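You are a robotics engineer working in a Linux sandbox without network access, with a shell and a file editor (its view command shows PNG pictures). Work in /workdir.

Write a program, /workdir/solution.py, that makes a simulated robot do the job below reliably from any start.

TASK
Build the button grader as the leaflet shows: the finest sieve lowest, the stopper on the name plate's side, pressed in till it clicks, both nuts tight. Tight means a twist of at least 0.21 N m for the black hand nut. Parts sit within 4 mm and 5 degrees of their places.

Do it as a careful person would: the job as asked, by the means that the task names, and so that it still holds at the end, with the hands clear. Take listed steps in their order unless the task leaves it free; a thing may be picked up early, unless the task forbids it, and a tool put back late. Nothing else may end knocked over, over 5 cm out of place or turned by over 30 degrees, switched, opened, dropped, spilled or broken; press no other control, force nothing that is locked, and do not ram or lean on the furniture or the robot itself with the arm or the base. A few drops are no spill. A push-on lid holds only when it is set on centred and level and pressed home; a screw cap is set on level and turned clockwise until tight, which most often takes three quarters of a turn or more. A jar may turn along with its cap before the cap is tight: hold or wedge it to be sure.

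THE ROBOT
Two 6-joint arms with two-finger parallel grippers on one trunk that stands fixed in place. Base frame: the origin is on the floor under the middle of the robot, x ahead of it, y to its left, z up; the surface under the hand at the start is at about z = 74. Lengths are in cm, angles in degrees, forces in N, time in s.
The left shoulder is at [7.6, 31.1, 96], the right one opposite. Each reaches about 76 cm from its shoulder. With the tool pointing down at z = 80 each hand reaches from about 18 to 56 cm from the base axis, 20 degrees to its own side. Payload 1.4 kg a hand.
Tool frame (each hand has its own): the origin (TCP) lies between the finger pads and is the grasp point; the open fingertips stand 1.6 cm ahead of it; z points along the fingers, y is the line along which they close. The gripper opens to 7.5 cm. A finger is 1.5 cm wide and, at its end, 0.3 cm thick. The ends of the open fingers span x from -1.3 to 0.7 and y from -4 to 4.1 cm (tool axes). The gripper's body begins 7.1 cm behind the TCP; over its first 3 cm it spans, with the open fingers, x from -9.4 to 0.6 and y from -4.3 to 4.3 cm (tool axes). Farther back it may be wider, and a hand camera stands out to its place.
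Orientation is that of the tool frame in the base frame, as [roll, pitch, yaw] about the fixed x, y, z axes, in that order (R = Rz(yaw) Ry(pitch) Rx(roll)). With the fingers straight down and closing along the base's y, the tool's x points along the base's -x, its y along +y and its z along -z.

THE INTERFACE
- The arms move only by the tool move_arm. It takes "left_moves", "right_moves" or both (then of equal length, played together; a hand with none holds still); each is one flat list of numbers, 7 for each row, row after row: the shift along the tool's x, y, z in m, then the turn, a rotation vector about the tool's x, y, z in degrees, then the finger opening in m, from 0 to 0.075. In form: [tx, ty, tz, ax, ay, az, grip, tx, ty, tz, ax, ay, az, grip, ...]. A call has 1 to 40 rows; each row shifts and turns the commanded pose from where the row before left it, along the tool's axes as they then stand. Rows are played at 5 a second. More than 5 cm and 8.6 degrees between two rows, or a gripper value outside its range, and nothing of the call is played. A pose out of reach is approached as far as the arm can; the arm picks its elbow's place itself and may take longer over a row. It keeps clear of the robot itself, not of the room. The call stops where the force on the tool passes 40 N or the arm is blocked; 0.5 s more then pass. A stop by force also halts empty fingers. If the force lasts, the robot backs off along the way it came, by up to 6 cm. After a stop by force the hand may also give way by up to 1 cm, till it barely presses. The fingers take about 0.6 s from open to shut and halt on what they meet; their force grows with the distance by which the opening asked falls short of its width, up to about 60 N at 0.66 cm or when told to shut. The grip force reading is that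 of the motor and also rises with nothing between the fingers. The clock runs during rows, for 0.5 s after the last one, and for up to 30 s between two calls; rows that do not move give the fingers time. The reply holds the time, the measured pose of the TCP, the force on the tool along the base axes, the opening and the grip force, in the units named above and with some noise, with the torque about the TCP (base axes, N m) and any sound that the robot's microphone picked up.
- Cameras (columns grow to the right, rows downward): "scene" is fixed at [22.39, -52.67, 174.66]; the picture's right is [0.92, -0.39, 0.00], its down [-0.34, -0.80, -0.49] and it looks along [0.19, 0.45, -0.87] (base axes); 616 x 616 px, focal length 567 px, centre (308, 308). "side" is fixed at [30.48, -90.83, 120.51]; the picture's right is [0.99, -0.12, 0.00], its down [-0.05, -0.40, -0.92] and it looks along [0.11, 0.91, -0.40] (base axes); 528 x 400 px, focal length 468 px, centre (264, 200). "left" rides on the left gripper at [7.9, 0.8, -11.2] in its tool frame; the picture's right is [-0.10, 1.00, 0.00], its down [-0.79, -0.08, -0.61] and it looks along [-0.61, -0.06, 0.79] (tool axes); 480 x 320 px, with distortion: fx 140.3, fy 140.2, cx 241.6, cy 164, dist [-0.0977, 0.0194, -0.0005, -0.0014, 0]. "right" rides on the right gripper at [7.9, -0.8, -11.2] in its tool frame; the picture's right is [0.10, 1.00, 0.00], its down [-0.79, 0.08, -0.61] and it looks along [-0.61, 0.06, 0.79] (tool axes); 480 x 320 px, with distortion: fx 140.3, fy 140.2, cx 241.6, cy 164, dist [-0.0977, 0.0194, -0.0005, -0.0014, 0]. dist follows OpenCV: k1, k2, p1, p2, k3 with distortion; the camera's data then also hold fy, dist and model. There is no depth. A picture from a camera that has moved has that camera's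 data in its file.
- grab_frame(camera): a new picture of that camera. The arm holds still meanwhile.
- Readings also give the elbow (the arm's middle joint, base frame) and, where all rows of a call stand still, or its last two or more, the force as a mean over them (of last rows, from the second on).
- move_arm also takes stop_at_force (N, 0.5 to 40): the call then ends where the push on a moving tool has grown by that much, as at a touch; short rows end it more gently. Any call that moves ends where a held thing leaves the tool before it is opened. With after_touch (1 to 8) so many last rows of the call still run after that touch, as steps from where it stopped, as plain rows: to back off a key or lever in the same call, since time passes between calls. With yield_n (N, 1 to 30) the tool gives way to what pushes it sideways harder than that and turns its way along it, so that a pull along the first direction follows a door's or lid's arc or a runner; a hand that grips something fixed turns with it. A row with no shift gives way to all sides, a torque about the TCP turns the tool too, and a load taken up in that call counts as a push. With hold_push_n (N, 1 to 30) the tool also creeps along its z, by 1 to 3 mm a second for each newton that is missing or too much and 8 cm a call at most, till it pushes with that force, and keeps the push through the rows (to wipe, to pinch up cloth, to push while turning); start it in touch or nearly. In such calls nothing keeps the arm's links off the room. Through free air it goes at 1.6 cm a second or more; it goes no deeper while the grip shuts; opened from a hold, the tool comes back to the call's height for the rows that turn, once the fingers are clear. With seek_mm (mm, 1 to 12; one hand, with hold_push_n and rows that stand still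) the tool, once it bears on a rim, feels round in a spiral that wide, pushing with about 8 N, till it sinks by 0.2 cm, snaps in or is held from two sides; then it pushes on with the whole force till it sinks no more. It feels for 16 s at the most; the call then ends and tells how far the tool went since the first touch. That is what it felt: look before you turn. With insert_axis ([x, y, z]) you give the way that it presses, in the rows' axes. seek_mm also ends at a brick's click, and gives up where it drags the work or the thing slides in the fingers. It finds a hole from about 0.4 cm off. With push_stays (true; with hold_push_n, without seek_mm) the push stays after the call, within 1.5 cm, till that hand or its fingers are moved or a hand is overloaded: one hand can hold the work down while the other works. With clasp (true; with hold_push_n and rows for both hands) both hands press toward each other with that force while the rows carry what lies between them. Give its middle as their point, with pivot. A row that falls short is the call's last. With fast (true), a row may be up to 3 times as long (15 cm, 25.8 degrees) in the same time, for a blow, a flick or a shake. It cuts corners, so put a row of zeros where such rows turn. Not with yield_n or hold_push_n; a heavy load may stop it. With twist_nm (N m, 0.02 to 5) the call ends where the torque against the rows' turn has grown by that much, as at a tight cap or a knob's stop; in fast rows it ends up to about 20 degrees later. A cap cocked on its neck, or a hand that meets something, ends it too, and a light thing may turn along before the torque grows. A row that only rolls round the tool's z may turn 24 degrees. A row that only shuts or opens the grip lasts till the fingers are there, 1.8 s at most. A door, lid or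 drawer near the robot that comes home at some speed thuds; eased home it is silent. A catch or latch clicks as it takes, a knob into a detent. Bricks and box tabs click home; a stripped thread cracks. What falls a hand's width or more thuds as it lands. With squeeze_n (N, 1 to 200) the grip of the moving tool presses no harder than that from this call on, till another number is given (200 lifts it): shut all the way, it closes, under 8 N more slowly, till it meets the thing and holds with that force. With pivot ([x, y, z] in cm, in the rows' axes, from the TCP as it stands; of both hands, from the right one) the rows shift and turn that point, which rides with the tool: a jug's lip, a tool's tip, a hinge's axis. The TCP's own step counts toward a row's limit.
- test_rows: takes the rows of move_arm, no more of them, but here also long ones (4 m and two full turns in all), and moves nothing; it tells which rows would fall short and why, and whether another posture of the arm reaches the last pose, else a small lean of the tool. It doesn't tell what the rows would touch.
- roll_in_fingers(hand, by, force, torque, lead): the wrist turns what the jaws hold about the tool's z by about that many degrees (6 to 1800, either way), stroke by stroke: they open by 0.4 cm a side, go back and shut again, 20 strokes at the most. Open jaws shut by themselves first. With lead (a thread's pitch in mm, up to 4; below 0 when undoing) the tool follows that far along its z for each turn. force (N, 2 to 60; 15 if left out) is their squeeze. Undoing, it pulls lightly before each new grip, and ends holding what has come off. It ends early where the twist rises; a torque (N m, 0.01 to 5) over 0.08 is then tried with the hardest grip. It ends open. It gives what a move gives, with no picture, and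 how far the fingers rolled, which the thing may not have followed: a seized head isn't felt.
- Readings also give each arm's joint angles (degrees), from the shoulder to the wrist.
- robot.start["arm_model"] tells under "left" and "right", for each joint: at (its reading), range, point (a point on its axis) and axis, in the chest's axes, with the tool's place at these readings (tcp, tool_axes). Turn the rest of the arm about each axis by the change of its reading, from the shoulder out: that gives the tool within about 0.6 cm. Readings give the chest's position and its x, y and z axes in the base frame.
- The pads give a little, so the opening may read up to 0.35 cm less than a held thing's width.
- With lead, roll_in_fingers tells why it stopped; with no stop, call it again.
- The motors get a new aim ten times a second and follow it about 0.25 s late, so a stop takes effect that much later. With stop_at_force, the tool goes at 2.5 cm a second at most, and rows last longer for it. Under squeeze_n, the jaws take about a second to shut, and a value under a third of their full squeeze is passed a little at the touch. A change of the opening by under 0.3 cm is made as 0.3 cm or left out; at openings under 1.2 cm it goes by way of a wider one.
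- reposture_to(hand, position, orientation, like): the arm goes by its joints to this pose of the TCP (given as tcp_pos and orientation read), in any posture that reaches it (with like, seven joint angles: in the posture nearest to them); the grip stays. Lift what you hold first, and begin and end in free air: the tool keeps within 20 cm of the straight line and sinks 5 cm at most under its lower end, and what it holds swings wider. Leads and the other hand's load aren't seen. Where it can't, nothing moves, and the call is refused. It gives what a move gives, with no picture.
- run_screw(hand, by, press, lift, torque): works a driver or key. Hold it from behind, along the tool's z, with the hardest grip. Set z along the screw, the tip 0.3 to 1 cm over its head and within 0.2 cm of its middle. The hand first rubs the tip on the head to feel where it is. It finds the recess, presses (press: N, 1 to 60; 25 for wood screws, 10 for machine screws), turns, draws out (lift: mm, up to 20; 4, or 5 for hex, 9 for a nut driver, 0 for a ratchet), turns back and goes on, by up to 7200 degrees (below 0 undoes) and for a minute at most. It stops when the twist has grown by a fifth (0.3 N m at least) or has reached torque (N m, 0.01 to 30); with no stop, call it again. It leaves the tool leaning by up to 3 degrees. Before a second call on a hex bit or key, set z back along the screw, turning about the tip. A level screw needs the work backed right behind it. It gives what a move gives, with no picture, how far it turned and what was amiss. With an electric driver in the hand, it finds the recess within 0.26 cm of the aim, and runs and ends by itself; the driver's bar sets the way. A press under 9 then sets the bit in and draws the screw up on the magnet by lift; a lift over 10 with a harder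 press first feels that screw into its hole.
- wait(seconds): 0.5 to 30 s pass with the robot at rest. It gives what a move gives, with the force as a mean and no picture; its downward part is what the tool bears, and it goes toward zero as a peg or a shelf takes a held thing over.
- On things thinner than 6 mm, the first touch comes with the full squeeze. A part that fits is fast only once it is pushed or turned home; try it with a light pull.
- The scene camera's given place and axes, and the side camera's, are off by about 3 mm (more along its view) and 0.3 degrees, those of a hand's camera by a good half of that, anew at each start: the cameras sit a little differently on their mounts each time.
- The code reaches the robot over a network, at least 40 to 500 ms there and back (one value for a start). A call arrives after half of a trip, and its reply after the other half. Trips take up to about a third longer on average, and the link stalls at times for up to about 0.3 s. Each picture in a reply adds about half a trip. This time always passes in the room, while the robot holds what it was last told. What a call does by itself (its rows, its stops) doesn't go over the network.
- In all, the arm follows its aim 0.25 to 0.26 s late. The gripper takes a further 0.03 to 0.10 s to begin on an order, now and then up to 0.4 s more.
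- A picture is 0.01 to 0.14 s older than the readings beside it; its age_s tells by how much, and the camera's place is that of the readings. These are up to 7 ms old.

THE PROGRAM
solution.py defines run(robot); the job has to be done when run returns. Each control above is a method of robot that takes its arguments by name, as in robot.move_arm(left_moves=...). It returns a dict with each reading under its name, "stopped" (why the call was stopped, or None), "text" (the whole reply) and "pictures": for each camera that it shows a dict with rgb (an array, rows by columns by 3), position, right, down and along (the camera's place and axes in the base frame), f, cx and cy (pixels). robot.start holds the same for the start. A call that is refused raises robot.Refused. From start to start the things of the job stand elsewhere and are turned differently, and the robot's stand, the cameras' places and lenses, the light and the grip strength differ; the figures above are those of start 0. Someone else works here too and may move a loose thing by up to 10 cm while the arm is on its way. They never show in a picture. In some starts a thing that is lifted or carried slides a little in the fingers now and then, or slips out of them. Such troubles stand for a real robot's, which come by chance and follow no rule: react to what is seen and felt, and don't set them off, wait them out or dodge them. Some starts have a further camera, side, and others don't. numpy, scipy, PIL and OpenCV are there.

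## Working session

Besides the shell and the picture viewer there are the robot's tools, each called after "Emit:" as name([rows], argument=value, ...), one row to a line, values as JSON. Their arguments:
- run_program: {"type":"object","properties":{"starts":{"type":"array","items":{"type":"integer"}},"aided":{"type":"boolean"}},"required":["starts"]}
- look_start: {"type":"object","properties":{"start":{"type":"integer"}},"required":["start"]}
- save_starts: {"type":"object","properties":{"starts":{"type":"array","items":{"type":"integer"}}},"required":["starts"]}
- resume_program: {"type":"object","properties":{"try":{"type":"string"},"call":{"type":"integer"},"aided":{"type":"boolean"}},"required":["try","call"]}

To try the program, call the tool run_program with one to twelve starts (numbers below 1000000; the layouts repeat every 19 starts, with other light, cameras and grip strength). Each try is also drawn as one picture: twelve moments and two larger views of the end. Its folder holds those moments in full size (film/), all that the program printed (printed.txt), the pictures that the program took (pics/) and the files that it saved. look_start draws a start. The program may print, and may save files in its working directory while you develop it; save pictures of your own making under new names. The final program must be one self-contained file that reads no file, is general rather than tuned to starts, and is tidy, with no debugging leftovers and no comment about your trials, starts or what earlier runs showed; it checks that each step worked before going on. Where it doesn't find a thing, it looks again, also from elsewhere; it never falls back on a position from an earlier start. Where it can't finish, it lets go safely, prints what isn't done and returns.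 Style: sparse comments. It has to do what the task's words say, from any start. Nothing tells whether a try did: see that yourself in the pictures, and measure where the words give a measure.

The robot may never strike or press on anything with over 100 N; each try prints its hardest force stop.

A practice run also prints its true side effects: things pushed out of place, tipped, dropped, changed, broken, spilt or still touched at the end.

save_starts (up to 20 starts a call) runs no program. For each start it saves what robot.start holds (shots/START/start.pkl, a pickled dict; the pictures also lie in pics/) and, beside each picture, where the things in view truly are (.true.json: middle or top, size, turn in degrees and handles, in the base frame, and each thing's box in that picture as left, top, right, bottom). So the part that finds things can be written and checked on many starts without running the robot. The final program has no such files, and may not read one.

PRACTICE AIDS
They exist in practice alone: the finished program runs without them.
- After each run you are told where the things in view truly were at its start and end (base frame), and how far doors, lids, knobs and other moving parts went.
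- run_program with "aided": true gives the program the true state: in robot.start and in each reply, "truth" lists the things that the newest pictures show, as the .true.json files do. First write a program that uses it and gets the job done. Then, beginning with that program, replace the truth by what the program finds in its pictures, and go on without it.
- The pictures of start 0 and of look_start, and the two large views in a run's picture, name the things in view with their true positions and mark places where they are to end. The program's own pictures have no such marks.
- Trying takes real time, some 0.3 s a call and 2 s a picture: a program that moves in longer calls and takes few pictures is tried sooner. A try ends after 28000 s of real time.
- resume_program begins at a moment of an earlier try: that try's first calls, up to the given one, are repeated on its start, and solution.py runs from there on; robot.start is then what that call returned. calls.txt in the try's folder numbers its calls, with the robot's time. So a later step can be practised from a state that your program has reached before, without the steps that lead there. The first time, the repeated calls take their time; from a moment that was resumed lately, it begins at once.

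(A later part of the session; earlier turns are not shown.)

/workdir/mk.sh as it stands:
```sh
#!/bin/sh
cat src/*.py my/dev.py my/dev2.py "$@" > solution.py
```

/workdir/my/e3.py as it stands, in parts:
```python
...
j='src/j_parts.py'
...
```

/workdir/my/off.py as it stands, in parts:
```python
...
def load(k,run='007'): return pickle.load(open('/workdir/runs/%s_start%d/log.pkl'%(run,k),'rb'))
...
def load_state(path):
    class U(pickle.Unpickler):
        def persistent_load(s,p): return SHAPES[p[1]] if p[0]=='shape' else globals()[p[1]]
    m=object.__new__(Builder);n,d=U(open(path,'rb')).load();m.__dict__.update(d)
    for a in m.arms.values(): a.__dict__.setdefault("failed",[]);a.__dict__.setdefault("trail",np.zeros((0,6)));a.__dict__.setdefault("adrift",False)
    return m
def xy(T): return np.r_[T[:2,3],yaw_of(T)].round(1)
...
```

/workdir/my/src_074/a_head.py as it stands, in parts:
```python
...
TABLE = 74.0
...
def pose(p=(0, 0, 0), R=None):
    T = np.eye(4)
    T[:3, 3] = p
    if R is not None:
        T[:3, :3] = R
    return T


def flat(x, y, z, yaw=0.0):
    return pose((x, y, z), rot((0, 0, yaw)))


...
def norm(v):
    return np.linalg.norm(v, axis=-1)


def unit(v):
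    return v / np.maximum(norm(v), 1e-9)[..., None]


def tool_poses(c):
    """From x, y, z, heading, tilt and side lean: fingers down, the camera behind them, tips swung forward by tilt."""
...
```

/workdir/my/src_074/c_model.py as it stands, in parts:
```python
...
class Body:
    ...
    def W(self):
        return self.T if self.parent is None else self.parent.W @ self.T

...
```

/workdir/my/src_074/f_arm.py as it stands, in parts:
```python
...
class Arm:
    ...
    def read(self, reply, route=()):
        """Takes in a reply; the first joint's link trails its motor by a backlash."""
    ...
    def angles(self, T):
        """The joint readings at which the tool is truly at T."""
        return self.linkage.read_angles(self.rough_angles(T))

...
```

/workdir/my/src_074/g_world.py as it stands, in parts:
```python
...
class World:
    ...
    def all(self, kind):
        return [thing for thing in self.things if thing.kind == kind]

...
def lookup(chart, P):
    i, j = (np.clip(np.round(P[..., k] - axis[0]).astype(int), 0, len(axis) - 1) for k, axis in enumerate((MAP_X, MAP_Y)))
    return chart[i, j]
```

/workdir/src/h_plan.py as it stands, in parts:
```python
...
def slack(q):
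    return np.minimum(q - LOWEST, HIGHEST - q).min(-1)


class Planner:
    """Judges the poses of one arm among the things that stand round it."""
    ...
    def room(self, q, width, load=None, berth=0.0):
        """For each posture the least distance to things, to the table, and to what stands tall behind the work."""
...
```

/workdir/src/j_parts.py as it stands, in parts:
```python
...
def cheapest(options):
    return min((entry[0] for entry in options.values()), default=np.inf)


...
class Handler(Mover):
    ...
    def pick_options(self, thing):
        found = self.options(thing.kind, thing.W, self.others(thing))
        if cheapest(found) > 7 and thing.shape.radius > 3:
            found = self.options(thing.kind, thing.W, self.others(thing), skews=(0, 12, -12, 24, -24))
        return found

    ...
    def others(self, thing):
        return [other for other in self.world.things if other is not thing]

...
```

```bash
cd /workdir && python3 my/chk.py <<'EOF'
209: 43.6 1.4 86.4 -94; 43.6 1.5 78.8 -4; 43.6 1.5 81.3 176; 43.7 1.6 83.8 176; 43.8 1.6 86.3 176; 43.7 1.5 88.8 86; 43.7 1.5 91.3 -94; 43.7 1.5 93.8 -94; 43.5 1.3 96.1 86; 42.9 -7.8 97.2 0; 44.2 10.6 97.2 0; 40.7 1.7 93.9 0; 44.3 10.6 98.5 0; 43.0 -7.7 98.5 0
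210: 35.7 3.0 86.4 -154; 35.7 3.0 78.8 -154; 35.7 3.1 81.3 -154; 35.8 3.1 83.8 116; 35.8 3.1 86.3 -153; 35.7 3.1 88.8 117; 35.7 3.0 91.3 -63; 35.7 3.0 93.8 -154; 35.7 3.0 96.1 26; 43.9 7.0 97.2 0; 27.4 -1.1 97.2 0; 34.4 5.7 93.9 0; 43.9 7.1 98.5 0; 27.4 -1.1 98.5 0
211: 34.6 3.0 86.4 -145; 34.6 3.0 78.8 -145; 34.6 3.1 81.3 -55; 34.6 3.1 83.8 35; 34.6 3.0 86.3 -145; 34.6 2.9 88.8 125; 34.6 3.0 91.3 35; 34.5 3.1 93.8 -145; 34.6 3.1 96.1 -146; 42.1 8.2 97.2 0; 26.9 -2.2 97.2 0; 32.8 5.5 93.9 0; 42.2 8.2 98.5 0; 27.0 -2.3 98.5 0
212: 41.3 5.9 86.4 -112; 41.3 5.8 78.8 158; 41.3 5.8 81.3 158; 41.4 5.8 83.8 158; 41.5 5.8 86.3 68; 41.5 5.9 88.8 68; 41.5 5.9 91.3 -22; 41.4 5.9 93.8 -112; 41.2 5.9 96.1 -112; 44.7 14.4 97.2 0; 37.8 -2.7 97.2 0; 38.6 7.0 93.9 0; 44.7 14.4 98.5 0; 37.9 -2.7 98.5 0
213: 45.3 -1.7 86.4 -77; 45.4 -1.6 78.8 -77; 45.4 -1.6 81.3 -166; 45.3 -1.6 83.8 -76; 45.2 -1.6 86.3 104; 45.2 -1.7 88.8 -76; 45.3 -1.6 91.3 -76; 45.3 -1.6 93.8 -76; 45.4 -1.6 96.1 -76; 43.3 7.3 97.2 0; 47.5 -10.6 97.2 0; 42.4 -2.3 93.9 0; 43.2 7.3 98.5 0; 47.4 -10.6 98.5 0
214: 42.2 9.0 86.4 -121; 42.3 9.0 78.8 149; 42.2 9.1 81.3 -31; 42.2 9.1 83.8 148; 42.3 9.1 86.3 -122; 42.2 9.1 88.8 58; 42.1 9.2 91.3 58; 42.1 9.2 93.8 -122; 42.2 9.1 96.1 -121; 37.4 1.1 97.2 0; 46.9 16.9 97.2 0; 39.5 10.7 93.9 0; 47.0 16.9 98.5 0; 37.5 1.1 98.5 0
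215: 45.5 0.4 86.4 75; 45.5 0.4 78.8 165; 45.5 0.4 81.3 -15; 45.4 0.5 83.8 165; 45.4 0.4 86.3 75; 45.4 0.5 88.8 75; 45.4 0.5 91.3 -105; 45.3 0.6 93.8 75; 45.4 0.5 96.1 75; 47.8 9.3 97.2 0; 43.1 -8.4 97.2 0; 48.2 -0.2 93.9 0; 43.1 -8.5 98.5 0; 47.8 9.3 98.5 0
217: 36.5 13.0 86.4 -104; 36.5 13.0 78.8 76; 36.5 13.1 81.3 -104; 36.5 13.2 83.8 166; 36.5 13.1 86.3 166; 36.4 13.1 88.8 166; 36.3 13.0 91.3 -104; 36.3 13.0 93.8 -104; 36.3 12.9 96.1 76; 34.2 4.1 97.2 0; 38.6 21.9 97.2 0; 33.4 13.7 93.9 0; 38.6 21.9 98.5 0; 34.3 4.1 98.5 0
218: 42.3 4.2 86.4 -115; 42.3 4.3 78.8 155; 42.3 4.3 81.3 155; 42.3 4.3 83.8 155; 42.3 4.3 86.3 -115; 42.2 4.3 88.8 155; 42.2 4.2 91.3 -116; 42.2 4.2 93.8 -116; 42.2 4.2 96.1 65; 38.3 -4.1 97.2 0; 46.2 12.5 97.2 0; 39.5 5.5 93.9 0; 38.4 -4.1 98.5 0; 46.2 12.5 98.5 0
219: 44.7 6.0 86.4 -117; 44.7 6.0 78.8 -27; 44.7 6.0 81.3 153; 44.7 6.1 83.8 -27; 44.6 6.1 86.3 -117; 44.6 6.1 88.8 -116; 44.6 6.1 91.3 -26; 44.6 6.2 93.8 -116; 44.6 6.1 96.1 -117; 40.5 -2.2 97.2 0; 48.8 14.3 97.2 0; 41.9 7.6 93.9 0; 48.8 14.2 98.5 0; 40.6 -2.2 98.5 0
220: 43.5 6.5 86.4 -103; 43.6 6.5 78.8 -13; 43.5 6.6 81.3 167; 43.5 6.5 83.8 -13; 43.5 6.5 86.3 -12; 43.5 6.4 88.8 -12; 43.5 6.4 91.3 78; 43.5 6.5 93.8 -102; 43.6 6.5 96.1 77; 45.4 15.4 97.2 0; 41.5 -2.6 97.2 0; 40.5 7.1 93.9 0; 41.5 -2.5 98.5 0; 45.5 15.4 98.5 0
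EOF
sed -n '/def plan_fetch/,/def nest/p' src/j_parts.py; cat src/b_kin.py; sed -n '/def tool_poses/,/^def [a-z_]*(.*):$/p;/def coordinates/,/^$/p' src/a_head.py
```

```text
209 worst offset 0.28 (green) worst turn 0 max dz 0.00
210 worst offset 0.14 (yellow) worst turn 1 max dz 0.00
211 worst offset 0.18 (buf) worst turn 1 max dz 0.00
212 worst offset 0.22 (green) worst turn 0 max dz 0.00
213 worst offset 0.15 (buf) worst turn 1 max dz 0.00
214 worst offset 0.22 (black) worst turn 1 max dz 0.00
215 worst offset 0.28 (lid) worst turn 0 max dz 0.00
217 worst offset 0.22 (bar) worst turn 0 max dz 0.00
218 worst offset 0.14 (blue) worst turn 1 max dz 0.00
219 worst offset 0.27 (stopper) worst turn 1 max dz 0.00
220 worst offset 0.18 (buf) worst turn 1 max dz 0.00
    def plan_fetch(self, kind, seat, detours=0):
        """The cost of bringing a part to its seat, the part, the first move and, if it goes by the table, the place."""
        parts = [thing for thing in self.loose if thing.kind == kind]
        parts = [thing for thing in parts if not on_table(thing.W)] or parts
        places = self.seat_options(kind, self.goal(kind, seat), self.others(parts[0]))
        picks = {thing: self.pick_options(thing) for thing in parts}
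        thing = min(parts, key=lambda part: (best_move(picks[part], places).cost, cheapest(picks[part])))
        move = best_move(picks[thing], places)
        if move.cost > cheapest(picks[thing]) + cheapest(places) + 5 + 4 * detours:
            cost, first, W = self.best_detour(thing, picks[thing], places)
            if cost + 3 < move.cost:
                return cost, thing, first, W
        return move.cost, thing, move, None

    def fetch(self, kind, seat, plan):
        for detours in range(1, 5):
            _, thing, move, W = plan
            if not move.arm:
                break
            self.pick(thing, move)
            if W is None:
                return move.arm
            self.set_down(move.arm, W)
            plan = self.plan_fetch(kind, seat, detours)
        raise Trouble(f"found no way to bring the {kind} to its seat")

    def wiggle(self, arm, G, radius, turn, rows=24):
        """Leads the held thing round a place in a dying spiral."""
        k = np.arange(rows + 1)
        ways = np.c_[radius * np.cos(0.8 * k), radius * np.sin(0.8 * k), 0 * k, turn * np.sin(1.15 * k)] * (1 - k[:, None] / rows)
        self.play(arm, [arm.angles(G @ flat(*way) @ inv(arm.held.T)) for way in ways], False)

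    def middle(self):
        """The middle of the base; once both nuts are on, the point between them, which is seen from as near as the lid."""
        nuts = [thing.T[:2, 3] for thing in self.built if thing.kind == "nut"]
        return np.mean(nuts, 0) if len(nuts) == 2 else np.zeros(2)

    def worst_offset(self, top, seat):
        offsets = np.array([thing.T[:2, 3] for thing in self.stack] + [(inv(self.base.W @ seat) @ top.W)[:2, 3]])
        return max(offsets - self.middle(), key=norm)

    def centre(self, arm, thing, seat, within=0.26):
        """Works the stack into line by its top part, which the hand grips."""
        for _ in range(3):
            worst = self.worst_offset(thing, seat)
            if norm(worst) < within:
                break
            top = Body(inv(arm.hand.W) @ thing.W, arm.hand, thing.kind)
            for share in (-0.06 * len(self.stack), 0.05):
                G = self.base.W @ flat(*self.middle() + share * np.clip(worst / 0.25, -1, 1), 0) @ seat
                way = unit((G - top.W)[:3, 3] * (1, 1, 0))
                for push in (0.5, 1.5, 3, 4.5, 6):
                    down = 0.7 + 8 * np.clip(gap_under(top, G) - 0.1, 0, 0.3)
                    self.play(arm, [arm.angles(G @ inv(top.T))] * 2, False, push * way - down * UP)
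                    if (G - top.W)[:3, 3] @ way < 0.08:
                        break
            self.play(arm, [arm.linkage.q] * 2, False)
            self.measure_stack(arm, 0.15)

    def loosen_stack(self, shift):
        for thing in self.stack:
            self.belief.loosen(thing, spread(thing, shift, 0, 4 * shift, 0))

    def measure_stack(self, arm, shift):
        self.loosen_stack(shift)
        if arm.held:
            self.check_hold(arm, "scene")
        else:
            self.world.look(arm.name, "scene")

    def nest(self, arm, seat):


# ---------------------------------------------------------------- arm geometry

LINKS = ((0, 0, 0), (2, 0, 0), (0, 0, 26.4), (24.5, 0, 6), (7.4, 0, 0), (0, 0, 0))
AXES = (2, 1, 1, 1, 2, 0)
FLANGE = pose((16.63, 0, -4.4), np.array([[0, 0, 1.0], [0, 1, 0], [-1, 0, 0]]))
LOWEST = np.array([-100, -60, 30, -86, -80, -116.0])
HIGHEST = np.array([100, 105, 165, 86, 80, 116.0])
MASSES = ((1, (0, 0, 13), 1.2), (2, (12, 0, 5), 1.0), (3, (4, 0, 2), 0.45), (4, (2, 0, 0), 0.4), (5, (8, 0, -0.5), 0.7))


def link_frames(q):
    """Frames of the six links and the tool, from the shoulder, for any array of joint angles."""
    a = np.radians(q - np.array([0, 0, 90, 0, 0, 0]))
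    T, frames = np.eye(4), []
    for j, (offset, axis) in enumerate(zip(LINKS, AXES)):
        M = np.zeros(a.shape[:-1] + (4, 4)) + pose(offset)
        u, v = (axis + 1) % 3, (axis + 2) % 3
        M[..., u, u] = M[..., v, v] = np.cos(a[..., j])
        M[..., v, u] = np.sin(a[..., j])
        M[..., u, v] = -M[..., v, u]
        T = T @ M
        frames.append(T)
    return frames + [T @ FLANGE]


def joint_angles(T):
    """Inverse of link_frames; a pose out of reach gives a straight elbow."""
    F = T @ inv(FLANGE)
    w = F[..., :3, 3]
    turn = np.arctan2(w[..., 1], w[..., 0])
    c, s = np.cos(turn)[..., None], np.sin(turn)[..., None]
    out, across, up = c * F[..., 0, :3] + s * F[..., 1, :3], c * F[..., 1, :3] - s * F[..., 0, :3], F[..., 2, :3]
    pitch = np.arctan2(-up[..., 0], out[..., 0])
    r = norm(w[..., :2]) - 2 - 7.4 * np.cos(pitch)
    h = w[..., 2] + 7.4 * np.sin(pitch)
    upper, fore = 26.4, np.hypot(24.5, 6)
    bend = np.arccos(np.clip((r * r + h * h - upper ** 2 - fore ** 2) / (2 * upper * fore), -1, 1))
    shoulder = np.arctan2(r, h) - np.arctan2(fore * np.sin(bend), upper + fore * np.cos(bend))
    elbow = bend + np.arctan2(6, 24.5)
    return np.degrees(np.stack([turn, shoulder, elbow, pitch + np.pi / 2 - shoulder - elbow,
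                                np.arcsin(np.clip(across[..., 0], -1, 1)),
                                np.arctan2(-across[..., 2], across[..., 1])], -1))


def gravity_torques(q):
    frames = link_frames(q)
    torque = np.zeros(q.shape)
    for link, centre, mass in MASSES:
        P = frames[link][..., :3, :] @ np.r_[centre, 1]
        for j in range(1, min(link, 4) + 1):
            lever, axis = P - frames[j][..., :3, 3], frames[j][..., :3, AXES[j]]
            torque[..., j] += 0.0981 * mass * (lever[..., 0] * axis[..., 1] - lever[..., 1] * axis[..., 0])
    return torque
def tool_poses(c):
    """From x, y, z, heading, tilt and side lean: fingers down, the camera behind them, tips swung forward by tilt."""
    c = np.asarray(c, float)
    T = np.zeros(c.shape[:-1] + (4, 4)) + np.eye(4)
    R = Rotation.from_euler("ZYX", (c[..., 3:] * (1, -1, 1)).reshape(-1, 3), degrees=True).as_matrix()
    T[..., :3, :3], T[..., :3, 3] = R.reshape(c.shape[:-1] + (3, 3)) * (-1, 1, -1), c[..., :3]
    return T


def coordinates(T):
def coordinates(T):
    angles = Rotation.from_matrix(T[..., :3, :3].reshape(-1, 3, 3) * (-1, 1, -1)).as_euler("ZYX", degrees=True)
    return np.concatenate([T[..., :3, 3], angles.reshape(T.shape[:-2] + (3,)) * (1, -1, 1)], -1)
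```

View /workdir/runs/074_start216/film.png

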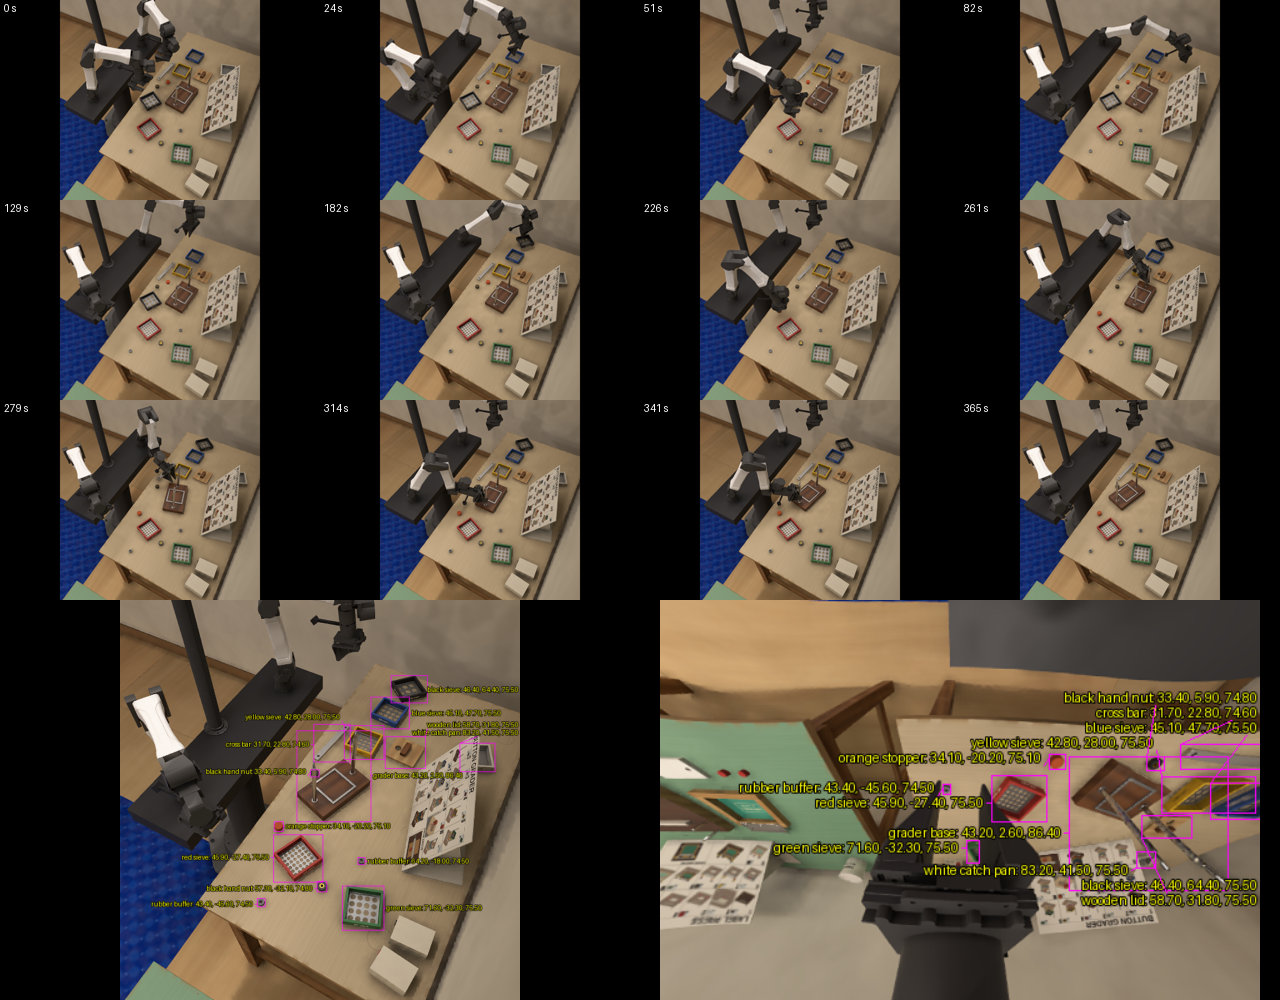

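```bash
cd /workdir && cat src/i_moves.py; sed -n 110,175p src/f_arm.py; cat my/r1.py
```

```text
# ---------------------------------------------------------------- moving

# Places of the left hand from which it surveys the table; the right hand's are mirrored.
SURVEY = ((24, 30, 101, 0, 6), (31, 11, 103, -35, 12), (40, 17, 103, -80, 22), (52, 27, 102, -5, 36),
          (40, 40, 101, 75, 16), (33, 50, 99, 15, 8))
REST = (24, 42, 100, 5, 8)
# What errors in x, y, z and about them count for.
EVEN = (1, 1, 0.7, 0.08, 0.08, 0.1)


def mirrored(arm, place):
    return np.r_[place, 0] * (1, arm.side, 1, arm.side, 1, 1)


class Mover:
    def __init__(self, robot):
        self.robot, self.world = robot, World(robot)
        self.arms, self.belief = self.world.arms, self.world.belief

    def play(self, arm, route, free=True, force=(0, 0, 0), **options):
        """Plays a route of joint angles; free says that the hand touches nothing. Returns why it stopped, if it did."""
        before, rows = arm.linkage.q, np.array(arm.rows(route, force), float)
        for some in np.split(rows, range(40, len(rows), 40)):
            moves = {arm.name + "_moves": (some / (100, 100, 100, 1, 1, 1, 100)).ravel().tolist()}
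            reply = self.world.listen(self.robot.move_arm(**moves, **options))
            stopped, touched = reply["stopped"], "leant on" in reply["text"]
            short = re.search(r"out of reach.*?row (\d+)", reply["text"])
            for row in some[:int(short[1])] if short else some:
                arm.command = arm.command @ twist(row[:6])
            if stopped or touched or short:
                break
        arm.read(reply, route)
        self.world.other(arm).read(reply)
        if stopped:
            arm.command = read_pose(reply, arm.name)
        if stopped or touched or short:
            arm.forget()
            arm.adrift = True
        elif free and len(route):
            arm.learn(before)
        if short and len(route) and norm(route[-1] - arm.linkage.q) > 6:
            arm.failed.append(arm.place)
            raise Trouble(f"the {arm.name} hand fell short")
        if touched:
            raise Trouble("an arm touched something")
        if stopped and not ("twist_nm" in options and "torque" in stopped):
            raise Trouble(f"a move was stopped: {stopped}")
        return stopped

    def grip(self, arm, opening, squeeze=200):
        arm.grip = opening
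        self.world.views.clear()
        self.play(arm, [], squeeze_n=squeeze)
        width = opening
        for _ in range(3):
            if abs(arm.width - width) < 0.1:
                break
            width = arm.width
            self.play(arm, [])

    def reach(self, arm, T, within=0.15, weights=EVEN):
        """Goes straight to a pose near by and corrects till the tool is there."""
        if arm.trim(T, weights)[1] > 0.8:
            self.slide(arm, T, 0.4)
        for _ in range(5):
            q, error = arm.trim(T, weights)
            if error < within or np.allclose(q, arm.linkage.q):
                break
            if error > 2.5:
                arm.adrift = True
                raise Trouble(f"the {arm.name} hand is held back")
            self.play(arm, [q])

    def travel(self, arm, T, opening=None):
        """Goes round things to a pose; the fingers take their new opening where they are first clear."""
        load = None if arm.held is None else load_points(arm.held.kind, arm.held.T)
        planner = Planner(self.world, arm)
        route = arm.route(planner.path(coordinates(T), max(arm.width, opening or 0), load), 1.0 if load is None else 0.7)
        if opening is not None:
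            q = np.array([arm.linkage.q] + route)
            gaps = np.min([planner.room(q, width)[0] for width in np.linspace(arm.width, opening, 3)], 0)
            clear = np.argmax(np.minimum(gaps, 1.0))
            if clear:
                self.play(arm, route[:clear])
            arm.grip, route = opening, route[clear:]
        self.play(arm, route)

    def slide(self, arm, T, pace=0.4, free=True):
        self.play(arm, arm.route([coordinates(T)], pace), free)

    def rest(self, arm):
        if norm(arm.place - mirrored(arm, REST)) > 6:
            self.travel(arm, tool_poses(mirrored(arm, REST)))
        if arm.adrift:
            self.anchor(arm)

    def anchor(self, arm):
        """A call that ends early leaves the commanded pose only roughly known; this sets it to where the arm stands."""
        name, now = arm.name, self.world.listen(self.robot.wait(seconds=0.5))
        place, angles, joints = (list(now[f"{name}_{key}"]) for key in ("tcp_pos", "orientation", "joint angles"))
        with contextlib.suppress(self.robot.Refused):
            arm.read(self.world.listen(self.robot.reposture_to(hand=name, position=place, orientation=angles, like=joints)))
            arm.command, arm.adrift = read_pose(now, name), False
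            arm.forget()

    def survey(self):
        world = self.world
        large = [kind for kind in KIT if SHAPES[kind].radius > 3 and kind != "bar"]
        world.look("scene")
        world.search(large, 1)
        for arm in self.arms.values():
            clear = arm.place + (-2, 0, max(0, 101 - arm.place[2]), 0, 0, 0)
            self.play(arm, arm.route([clear, mirrored(arm, SURVEY[0])]))
        for arm in self.arms.values():
            for place in SURVEY:
                self.play(arm, arm.route([mirrored(arm, place)]))
                world.look(arm.name)
                if len(world.things) < 3:
                    world.search(large, 1)
            self.play(arm, arm.route([mirrored(arm, REST)]))
        world.look("scene")
        world.weed(13)
        world.search(KIT, 13)
        for thing in world.all("base") + world.all("lid"):
            world.turn_round(thing, world.recall(13))
        world.map_table()
        return self.linkage.q + steps[cost.argmin()], norm(error)

    def frames(self, q):
        return [self.shoulder.W @ frame for frame in link_frames(self.linkage.true_angles(q))]

    def limbs(self, q):
        return [Body(frame, shape=shape) for frame, shape in zip(self.frames(q)[1:], LIMBS)]

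    def balls(self, q, width, load=None):
        frames, tool = self.frames(q), tool_balls(round(width, 1))
        if load is not None:
            tool = np.vstack([tool, np.c_[load, np.zeros(len(load))]])
        links = np.stack([frames[k][..., :3, :] @ np.r_[centre, 1] for k, centre, _ in ARM_BALLS], -2)
        hand = np.einsum("...ij,nj->...ni", frames[-1][..., :3, :3], tool[:, :3]) + frames[-1][..., None, :3, 3]
        return np.concatenate([links, hand], -2), np.r_[[ball[2] for ball in ARM_BALLS], tool[:, 3]]

    def route(self, places, pace=1.0):
        """Joint angles, row by row, along straight legs through the places."""
        here, route = self.place, []
        for there in places:
            count = int(1.3 * norm((there - here) / STRIDE) / pace) + 1
            s = np.arange(1, count + 1) / count
            s -= 0.1 * np.sin(2 * np.pi * s) * (count > 3)
            route += list(self.angles(tool_poses(here + s[:, None] * (there - here))))
            here = there
        return route

    def rows(self, route, force):
        """Rows (in cm) whose command leads each joint by as much as it sticks; a joint that is to stay is not led."""
        rows = [[0] * 6 + [self.grip]] * (0 if self.grip == self.last_grip else 2)
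        last, command, self.pushing, self.last_grip = self.linkage.q, self.command, np.zeros(6), self.grip
        for q in route:
            self.pushing = np.clip(self.pushing + (q - last) / 0.12, -1, 1)
            self.force += unit(force - self.force) * min(norm(force - self.force), 3.0)
            aim = q + self.lead[:, 0] + self.pushing * self.lead[:, 1] + self.lead_for(q, self.force)
            target, last = self.origin @ link_frames(np.clip(aim, LOWEST - 1.5, HIGHEST + 1.5))[-1], q
            step = untwist(inv(command) @ target)
            for left in range(int(max(norm(step[:3]) / 4.5, norm(step[3:]) / 8)) + 1, 0, -1):
                step = untwist(inv(command) @ target) / left
                rows.append([*step, self.grip])
                command = command @ twist(step)
        return rows + [[0] * 6 + [self.grip]]

    def forget(self):
        """The lead that each joint needs has a steady part and one against the way it moves."""
        self.lead, self.lead_cov, self.force = np.c_[np.zeros(6), STICKING], np.zeros((6, 2, 2)), np.zeros(3)
        self.unsettle(3, 0.7)

    def unsettle(self, steady, sticking=0.0):
        self.lead_cov += np.diag([steady, sticking]) ** 2 * JITTER[:, None, None] ** 2

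    def learn(self, before):
        """After a move through free air: a Kalman step on the leads."""
        moved = self.linkage.q - before
        self.unsettle(min(0.3 + 0.05 * norm(moved), 2.5), min(0.08 + 0.01 * norm(moved), 0.5))
        way = np.where(np.abs(self.pushing) > 0.95, self.pushing * (moved * self.pushing > -0.05),
                       np.sign(moved) * (np.abs(moved) > 0.25) * (norm(moved) < 3))
        shown = np.c_[np.abs(way), way]
        link = np.einsum("jab,jb->ja", self.lead_cov, shown)
        gain = link / ((link * shown).sum(1) + JITTER ** 2)[:, None]
        surprise = self.lag - self.lead_for(self.linkage.q, self.force) - (self.lead * shown).sum(1)
        self.lead += gain * np.clip(surprise, -1.5, 1.5)[:, None]
        self.lead_cov -= gain[:, :, None] * link[:, None]
        self.lead = np.c_[np.clip(self.lead[:, 0], -2.5, 2.5), np.clip(self.lead[:, 1], 0.5 * STICKING, 1.7 * STICKING)]
def run(robot):
    m=Builder(Proxy(robot))
    try:
        m.build();say('DONE');print('DONE')
    except Exception as why: say(traceback.format_exc());print(traceback.format_exc()[-150:]);m.give_up(why)
```

```bash
cd /workdir && ./mk.sh my/r1.py && python3 -c "import solution"
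```

```text
(no output)
```

Emit:
run_program(starts=[216], aided=true)

```text
start 216: the program ran to its end; ended at 1583 s after 711 calls; force stops 0; side effects: none; picture: runs/075_start216/film.png
truly, at the start (base frame, cm): grader base middle [53.4, 6.1, 86.4], turned -95.0 degrees; white catch pan middle [74.3, 44.9, 75.5], turned -162.0 degrees; red sieve middle [45.9, -27.4, 75.5], turned -113.0 degrees; yellow sieve middle [42.8, 28.0, 75.5], turned -88.0 degrees; green sieve middle [71.6, -32.3, 75.5], turned 110.0 degrees; blue sieve middle [45.1, 47.7, 75.5], turned -3.0 degrees; black sieve middle [35.7, -8.0, 75.5], turned -30.0 degrees; wooden lid middle [58.7, 31.8, 75.5], turned -92.0 degrees; cross bar middle [31.7, 22.8, 74.6], turned -97.0 degrees; rubber buffer middle [43.4, -45.6, 74.5], turned 180.0 degrees; rubber buffer middle [64.2, -18.0, 74.5], turned 89.0 degrees; orange stopper middle [38.5, 13.2, 75.1], turned -122.0 degrees; black hand nut middle [33.4, 5.9, 74.8], turned 8.0 degrees; black hand nut middle [57.3, -32.1, 74.8], turned 16.0 degrees
truly, at the end (base frame, cm): grader base middle [41.6, -0.8, 86.4], turned -103.0 degrees; white catch pan middle [41.6, -0.8, 78.8], turned 167.0 degrees; red sieve middle [41.7, -0.8, 81.3], turned -13.0 degrees; yellow sieve middle [41.6, -0.8, 83.8], turned 167.0 degrees; green sieve middle [41.5, -0.8, 86.3], turned 167.0 degrees; blue sieve middle [41.4, -0.9, 88.8], turned -103.0 degrees; black sieve middle [41.4, -0.8, 91.3], turned -103.0 degrees; wooden lid middle [41.4, -0.8, 93.8], turned -103.0 degrees; cross bar middle [41.5, -0.7, 96.1], turned -103.0 degrees; rubber buffer middle [39.4, -9.8, 97.2], turned -84.0 degrees; rubber buffer middle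 [43.6, 8.1, 97.2], turned 131.0 degrees; orange stopper middle [38.5, -0.1, 93.9], turned 175.0 degrees; black hand nut middle [43.7, 8.1, 98.5], turned 36.0 degrees; black hand nut middle [39.5, -9.8, 98.5], turned 75.0 degrees
Setback: the nut is not where it was
DONE
```

```bash
cd /workdir && export OMP_NUM_THREADS=1 OPENBLAS_NUM_THREADS=1 && cat > my/z10.py <<'EOF'
exec(open('/workdir/my/off.py').read())
m=load_state('/workdir/runs/075_start216/step0.pkl');th=m.world.all('white')[0];a=m.arms['left']
print('shoulder',a.shoulder.W[:3,3],'white',xy(th.W))
for dx in (0,-1,-2,-3,-4):
    th.T=flat(83.2+dx,41.5,TABLE,-155);o=m.pick_options(th)
    print(dx,cheapest(o), min(o.items(),key=lambda i:i[1][0])[0][1] if o else None)
th.T=flat(83.2,41.5,TABLE,-155)
way=unit((th.W-a.shoulder.W)[:3,3]*(1,1,0));hd=np.degrees(np.arctan2(way[1],way[0]));r0=norm((th.W-a.shoulder.W)[:2,3]);print('r',r0)
p=Planner(m.world,a,m.others(th),False)
for tilt in range(45,81,5):
    row=[]
    for roll in range(-90,91,15):
        best=0
        for r in np.arange(66,80,0.25):
            tip=np.r_[a.shoulder.W[:2,3],TABLE+2.6]+r*way
            T=pose(tip,tool_poses((0,0,0,hd,tilt,0))[:3,:3])@flat(0,0,0,roll)@pose((0.3,0,-1.6))
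            q=a.angles(T)
            if slack(q)>0:
                g,f,t=p.room(q[None],0.3)
                if f.min()>0.4: best=r
        row.append(best)
    print(tilt,np.array(row))
for n in range(70,90,3): print(n,[round(float(lookup(m.world.tall,np.array([n,y,0.]))),1) for y in range(25,50,4)])
EOF
python3 my/z10.py; python3 -c "
import pickle;s=pickle.load(open('/workdir/shots/0/start.pkl','rb'));print([j['range'] for j in s['arm_model']['left']['joints']] if 'joints' in s['arm_model']['left'] else s['arm_model']['left'])"
```

```text
shoulder [ 7.52 31.36 95.99] white [74.6 45.3 18.1]
0 inf None
-1 14.02607278146207 (55, 1, -3)
-2 8.375179948898477 (55, 1, -3)
-3 8.159123305084616 (55, 1, -3)
-4 6.201970608780462 (50, 1, -3)
r 76.36006632754228
45 [71.   70.25 69.5  69.   68.5  68.25 68.25 68.25 68.5  69.   69.5  70.25 71.  ]
50 [72.25 71.75 71.25 70.75 70.25 70.   70.   70.   70.25 70.75 71.25 71.75 72.25]
55 [73.5  73.   72.5  72.25 71.75 71.75 71.5  71.75 71.75 72.25 72.5  73.   73.5 ]
60 [74.5  74.25 73.75 73.5  73.25  0.    0.    0.   73.25 73.5  73.75 74.25 74.5 ]
65 [75.25 75.   74.75 74.5   0.    0.    0.    0.    0.   74.5  74.75 75.   75.25]
70 [75.75 75.5  75.5   0.    0.    0.    0.    0.    0.    0.   75.5  75.5  75.75]
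75 [76. 76.  0.  0.  0.  0.  0.  0.  0.  0.  0. 76. 76.]
80 [0 0 0 0 0 0 0 0 0 0 0 0 0]
70 [4.5, 4.7, 6.5, 9.7, 13.3, 16.9, 20.9]
73 [1.5, 1.7, 4.9, 8.3, 12.3, 16.3, 20.1]
76 [-0.5, 0.5, 3.7, 7.7, 11.5, 15.5, 19.5]
79 [-0.5, -0.5, 3.1, 6.9, 10.9, 14.9, 18.9]
82 [-0.5, -0.5, 2.5, 6.5, 10.5, 14.5, 18.5]
85 [-0.5, -0.5, 2.5, 6.5, 10.5, 14.5, 18.5]
88 [-0.5, 0.5, 2.7, 6.7, 10.7, 14.7, 18.7]
{'at': [-34.57, 4.79, 0.0, 101.39, 73.98, 90.45, -34.48], 'range': [[-148.0, 173.0], [-88.0, 118.0], [0.0, 0.0], [2.0, 175.0], [-88.0, 88.0], [2.0, 178.0], [-118.0, 118.0]], 'point': [[6.0, 30.0, -4.09], [7.65, 31.13, 0.0], [7.65, 31.13, 0.0], [9.47, 32.38, 26.31], [30.22, 46.68, 25.24], [33.45, 48.92, 17.83], [30.17, 46.69, 14.31]], 'axis': [[0.0, 0.0, -1.0], [-0.5674, 0.8234, 0.0], [0.0, 0.0, 0.0], [-0.5674, 0.8234, 0.0], [-0.5674, 0.8234, 0.0], [0.8234, 0.5674, -0.0029], [0.0069, -0.0049, 1.0]], 'slides': [False, False, False, False, False, False, False], 'tcp': [25.68, 46.75, 1.24], 'tool_axes': [[-1.0, -0.0015, 0.0069], [-0.0015, 1.0, 0.0049], [-0.0069, 0.0049, -1.0]]}
```

```bash
cd /workdir && cat src/k_base.py | sed -n 1,175p; sed -n '/^def flat/,/^def tool_poses/p' src/a_head.py; cat my/dev.py
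```

```text
# ---------------------------------------------------------------- drawing the base near

GYRATION, DRAG = 10.0, 6.0
PULLS = np.array([(s, length * np.cos(a), length * np.sin(a)) for s in (1, -1) for length in (4, 8)
                  for a in np.radians(np.arange(0, 360, 30))])
# Heading off the line toward the other rod, and tilt, of a hand that takes a rod low down.
ROD_GRASPS = np.array(list(itertools.product(range(-66, 67, 22), (63, 72))), float)
ROD_HEIGHT = 8.5


def flats(B):
    """Poses on the table from an array of x, y and yaw."""
    return tool_poses(np.stack(np.broadcast_arrays(B[..., 0], B[..., 1], TABLE, B[..., 2], 0, 0), -1)) * (-1, 1, -1, 1)


def dragged(B, pulls, steps=4):
    """The places that a base slides through while one of its rods is pulled."""
    way = [B]
    for _ in range(steps):
        turn = np.radians(way[-1][..., 2])
        lever = ROD_X * pulls[..., :1] * np.stack([-np.sin(turn), np.cos(turn)], -1)
        step = pulls[..., 1:] / steps
        spin = (lever * step).sum(-1, keepdims=True) / (GYRATION ** 2 + ROD_X ** 2)
        way.append(way[-1] + np.concatenate([step - spin * lever, np.degrees(spin)], -1))
    return np.stack(np.broadcast_arrays(*way), -2)


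def rod_grasps(B, end):
    """Tool poses that hold the rod at one end of a base."""
    B, end = B[..., None, :], np.asarray(end)[..., None]
    turn = np.radians(B[..., 2])
    return tool_poses(np.stack(np.broadcast_arrays(
        B[..., 0] + end * ROD_X * np.cos(turn), B[..., 1] + end * ROD_X * np.sin(turn), TABLE + ROD_HEIGHT,
        B[..., 2] + 90 + 90 * end + ROD_GRASPS[:, 0], ROD_GRASPS[:, 1], 0), -1))


def intrusion(B, P):
    """How deep the deepest of the points lies inside each base's outline."""
    W = flats(B)
    local = np.einsum("...ni,...ij->...nj", P[:, :2] - W[..., None, :2, 3], W[..., :2, :2])
    return (SHAPES["base"].high[:2] - np.abs(local)).min(-1).max(-1)


class Hauler(Handler):
    def top_cost(self, B):
        """How awkward the bar and the nuts would be with the base at each place."""
        W, arms = flats(B), self.arms.values()
        options = [grasp for grasp in grasps("bar") if grasp.family[0] in (10, 20, 30, 40) and grasp.family[1] in (-2, 0)]
        T = raised(W, ROD_SHOULDER + 4.2)[:, None] @ np.array([grasp.T for grasp in options])
        q = np.array([arm.rough_angles(T) for arm in arms])
        bar = 6 * shortfall(slack(q), 0, 14) + np.square(q[..., 4:] / (55, 100)).sum(-1) + [grasp.cost for grasp in options]
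        cost = np.minimum(bar.min((0, 2)), 12) + 0.06 * np.abs(B[:, 1] - np.median([thing.W[1, 3] for thing in self.loose]))
        for end in (1, -1):
            rod = W[:, :2, 3] + end * ROD_X * W[:, :2, 0]
            away = np.min([norm(rod - arm.origin[:2, 3]) for arm in arms], 0)
            cost += np.clip(away - 43, 0, 4) ** 2 / 8 + np.maximum(away - 47, 0) + np.maximum(33 - away, 0)
        return cost + sum(self.shadow_cost(W, thing) for thing in self.loose if thing.kind not in TRAYS)

    def shadow_cost(self, W, thing):
        """How much the base would be in the way of an arm that reaches low for a far part."""
        berths = [np.zeros(len(W))]
        for arm in self.arms.values():
            line = (thing.W - arm.origin)[:2, 3]
            posts = np.array([W[:, :2, 3] + end * ROD_X * W[:, :2, 0] for end in (1, 0, -1)]) - arm.origin[:2, 3]
            apart = norm(posts - np.clip(posts @ line / (line @ line), 0, 1)[..., None] * line) - [[0], [6.5], [0]]
            berths.append(apart.min(0) + np.maximum(58 - norm(line), 0) - np.maximum(norm(line) - 68, 0) * 3)
        return 2 * np.clip((8.5 - np.max(berths, 0)) / 3, 0, 2) ** 2

    def plan_pulls(self, banned):
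        """A beam search for the pulls that bring the base well within reach; returns them with the places passed."""
        start = np.array([*self.base.W[:2, 3], yaw_of(self.base.W)])
        outline = np.array([(x, y, 0, 1) for x in (-11.5, -4, 4, 11.5) for y in (-7, 0, 7)]).T
        parts = [apply(thing.W, thing.shape.points[thing.shape.rank < 20 / len(thing.shape.rank)]) for thing in self.loose]
        B, effort, hits, pulls = start[None], np.zeros(1), np.zeros((1, len(parts)), bool), np.zeros((1, 0), int)
        best = (self.top_cost(B)[0] - 1, pulls[0])
        for level in range(6):
            before, pull = np.divmod(np.arange(len(B) * len(PULLS)), len(PULLS))
            way = dragged(B[before], PULLS[pull])[:, ::2]
            margin = lookup(self.world.table, np.swapaxes(flats(way) @ outline, -1, -2)).min(-1)
            T = rod_grasps(way[:, ::2], PULLS[pull, :1])
            ease = np.max([slack(arm.rough_angles(T)).min(1) for arm in self.arms.values()], (0, 2))
            keep = (margin[:, 1:].min(1) >= np.minimum(margin[:, 0], 3)) & (ease > 4) & ~(np.isin(pull, banned) & (level == 0))
            if not keep.any():
                break
            before, pull, way = before[keep], pull[keep], way[keep]
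            hits = hits[before] | np.array([intrusion(way[:, 1:], P).max(1) > -1.5 for P in parts]).T
            B, pulls = way[:, -1], np.c_[pulls[before], pull]
            effort = effort[before] + 0.3 + 0.03 * norm(PULLS[pull, 1:]) + shortfall(ease[keep], 3, 12)
            total = self.top_cost(B) + effort + 0.8 * hits.sum(1)
            order = np.argsort(total)
            order = order[np.sort(np.unique((B[order] / (2.5, 2.5, 12)).round(), axis=0, return_index=True)[1])[:30]]
            if total[order[0]] < best[0]:
                best = (total[order[0]], pulls[order[0]])
            B, effort, hits, pulls = B[order], effort[order], hits[order], pulls[order]
        places = [start]
        for pull in best[1]:
            places += list(dragged(places[-1], PULLS[pull])[1:])
        return best[1], np.array(places)

    def stand_ins(self, B):
        base = Body(flats(B), kind="base")
        return [base] + [Body(thing.T, base, thing.kind) for thing in self.built]

    def pull(self, pull, way):
        """Takes a rod low down and draws it; returns False where no hand can."""
        ends = rod_grasps(way[[0, -1]], pull[0])
        back = ends[0].copy()
        back[:, :2, 3] -= 4.5 * unit(back[:, :2, 2])
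        costs = {arm: Planner(self.world, arm, neighbour=False).pose_costs(3.4, ends[0], back)
                 + Planner(self.world, arm, self.loose, False).pose_costs(3.4, ends[1]) for arm in self.arms.values()}
        arm = min(costs, key=lambda arm: costs[arm].min())
        k, base = costs[arm].argmin(), self.base
        if np.isinf(costs[arm][k]):
            return False
        grasp, ready = inv(base.W) @ ends[0][k], inv(base.W) @ back[k]
        self.rest(self.world.other(arm))
        self.travel(arm, base.W @ ready, 3.4)
        if not seen(self.sight(arm, base, spread(base, 0.05, 0, 0.2, 0))):
            self.lose(base, "is not where it was")
        self.reach(arm, base.W @ ready, 0.3)
        self.reach(arm, base.W @ grasp, 0.2)
        self.grip(arm, 0, 35)
        if abs(arm.width - 1.35) > 0.4:
            raise Trouble("the rod was not gripped")
        lead = arm.lead.copy()
        for B in way[1:]:
            arm.unsettle(2)
            self.play(arm, arm.route([coordinates(flats(B) @ grasp)], 0.25), force=DRAG * unit(np.r_[pull[1:], 0]))
            W = arm.hand.W @ inv(grasp)
            rod = apply(W, (pull[0] * ROD_X, 0, ROD_HEIGHT))[:2] - apply(base.W, (pull[0] * ROD_X, 0, 0))[:2]
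            now = dragged(np.array([*base.W[:2, 3], yaw_of(base.W)]), np.r_[pull[0], rod])[-1]
            self.world.hang(base, None, flats(now), spread(base, 0.4, 0.15, 3, 0.02))
            self.loosen_stack(0.05)
            self.world.look(arm.name, "scene")
        arm.lead = lead
        self.play(arm, [arm.linkage.q] * 3, False)
        self.grip(arm, 3.4)
        self.slide(arm, shifted(arm.hand.W, np.r_[-4.5 * unit(arm.hand.W[:2, 2]), 0]))
        if not seen(self.sight(arm, base, spread(base, 0.2, 0.05, 1, 0), "scene")):
            self.lose(base, "did not follow the pull")
        return True

    def shut_in(self, thing, later):
        """Whether a part that is easily picked now would be hard to pick beside the moved base."""
        if norm((thing.W - later[0].W)[:2, 3]) > 28:
            return False
        then = cheapest(self.options(thing.kind, thing.W, later + [other for other in self.loose if other is not thing]))
        return then > 8 and then > cheapest(self.pick_options(thing)) + 4

    def set_aside(self, thing, way):
        picks, later = self.pick_options(thing), self.stand_ins(way[-1])
        seat = next(seat for kind, seat in SEATS[len(self.built):] if kind == thing.kind)
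        places = self.seat_options(thing.kind, later[0].W @ seat, later) if thing.kind == "bar" else {}
        _, move, W = self.best_detour(thing, picks, places, later, [Body(flats(B), kind="base") for B in way]) \
            if picks else (0, None, None)
        if move:
            self.pick(thing, move)
            self.set_down(move.arm, W)
        return move is not None

    def draw_near(self):
        """Walks the base, rod by rod, to where the hands can work on its top; parts in the way are set aside first."""
        banned, moved = [], []
        for _ in range(30):
            pulls, way = self.plan_pulls(banned)
            if not len(pulls):
                return
            near = [thing for thing in self.loose if intrusion(way[1:5], apply(thing.W, thing.shape.points)).max() > -1.2]
            hidden = (thing for thing in self.loose if thing not in moved and self.shut_in(thing, self.stand_ins(way[-1])))
            thing = near[0] if near else next(hidden, None)
            moved.append(thing)
            if not (thing and self.set_aside(thing, way)):
                banned = [] if not near and self.pull(PULLS[pulls[0]], way[:5]) else banned + [pulls[0]]
def flat(x, y, z, yaw=0.0):
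    return pose((x, y, z), rot((0, 0, yaw)))


def inv(T):
    return pose(-T[:3, :3].T @ T[:3, 3], T[:3, :3].T)


def apply(T, P):
    return np.asarray(P, float) @ T[:3, :3].T + T[:3, 3]


def twist(x):
    return pose(x[:3], rot(x[3:]))


def untwist(T):
    return np.r_[T[:3, 3], rotvec(T[:3, :3])]


def shifted(T, d):
    return pose(d) @ T


def raised(T, height):
    return shifted(T, (0, 0, height))


def yaw_of(T):
    return np.degrees(np.arctan2(T[1, 0], T[0, 0]))


def lean_of(T):
    return np.degrees(np.arccos(np.clip(T[2, 2], -1, 1)))


def wrap(angle, period=360.0):
    return (angle + period / 2) % period - period / 2


def norm(v):
    return np.linalg.norm(v, axis=-1)


def unit(v):
    return v / np.maximum(norm(v), 1e-9)[..., None]


def tool_poses(c):

# ---- dev hooks
import pickle, time, traceback, os
np.set_printoptions(precision=2,suppress=True,linewidth=200)
LOG=open('log.txt','a',buffering=1);T0=time.time();CALLS=[0]
def say(*a): print('%4.0f #%d'%(time.time()-T0,CALLS[0]),*a,file=LOG)
def draw(e,k=2):
    im=cv2.resize(e.view.rgb[:,:,::-1].astype(np.uint8),None,fx=k,fy=k,interpolation=cv2.INTER_CUBIC)
    if len(e.owner):
        W=np.array([b.W for b in e.bodies])[e.owner];uv=e.view.project(np.einsum('nij,nj->ni',W[:,:3,:3],e.local)+W[:,:3,3])
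        for u,h in zip(uv,e.match): cv2.circle(im,tuple(int(round(((x+.5)*k-.5)*16)) for x in u),10,(0,255,0) if h>.5 else (0,255,255) if h>.15 else (0,0,255),-1,cv2.LINE_AA,4)
    return im
NAME={'grader base':'base','white catch pan':'white','wooden lid':'lid','cross bar':'bar','rubber buffer':'buffer','orange stopper':'stopper','black hand nut':'nut'}
class Proxy:
    def __init__(s,r): s.r=r;s.start=r.start;s.Refused=r.Refused;s.truth=None
    def __getattr__(s,n):
        f=getattr(s.r,n)
        def g(**k):
            CALLS[0]+=1;o=f(**k)
            if o.get('truth'): s.truth=o['truth']
            if o.get('stopped'): say('STOPPED',o['stopped'])
            for l in o.get('text','').split('\n'):
                if n!='grab_frame' and not l.startswith(('clock','left_','right_','chest','left joints','right joints')): say('TEXT',l)
            return o
        return g
_look=World.look
def look(s,*n,**k):
    r=_look(s,*n,**k)
    if s.things and s.table is not None:
        for name,e in zip(n,s.belief.edges): cv2.imwrite('o%04d_%s.jpg'%(CALLS[0],name),draw(e),[cv2.IMWRITE_JPEG_QUALITY,88])
    return r
World.look=look
def true_rel(m,kind,near=None):
    """true centre of a thing in the true base's frame, yaw against the base, tilt"""
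    tr=m.robot.truth or [];T=[t for t in tr if NAME.get(t['name'],t['name'].split()[0])==kind and 'box' not in t['name']]
    b=[t for t in tr if t['name']=='grader base']
    if b: m.tb=flat(*b[0]['centre'][:2],TABLE,b[0]['yaw'])
    if not T or not hasattr(m,'tb'): return None
    t=min(T,key=lambda t:norm(np.array(t['centre'])-near)) if near is not None else T[0]
    return apply(inv(m.tb),t['centre']),round(wrap(t['yaw']-yaw_of(m.tb)),1),t.get('tilt')
def save_state(m,name):
    r=m.robot;m.robot=m.world.robot=None;v=m.world.views;m.world.views=v[-2:];e=m.belief.edges;m.belief.edges=None
    ids={id(s):k for k,s in SHAPES.items()}
    class P(pickle.Pickler):
        def persistent_id(s,o):
            if id(o) in ids: return ('shape',ids[id(o)])
            if isinstance(o,type) and globals().get(o.__name__) is o and o.__module__==Body.__module__: return ('class',o.__name__)
        def reducer_override(s,o):
            if type(o).__module__==Body.__module__ and not isinstance(o,(type,tuple)) and hasattr(o,'__dict__'): return (object.__new__,(type(o),),o.__dict__)
            return NotImplemented
    try: P(open(name+'.pkl','wb')).dump((CALLS[0],m.__dict__))
    except Exception as x: say('save failed',x)
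    m.robot=m.world.robot=r;m.world.views=v;m.belief.edges=e;say('STATE',name)
def load_state(cls,robot,path):
    class U(pickle.Unpickler):
        def persistent_load(s,p): return SHAPES[p[1]] if p[0]=='shape' else globals()[p[1]]
    m=object.__new__(cls);CALLS[0],d=U(open(path,'rb')).load();m.__dict__.update(d);m.robot=m.world.robot=robot
    for a in m.arms.values(): a.__dict__.setdefault("trail",np.zeros((0,6)));a.__dict__.setdefault("adrift",False)
    return m
```

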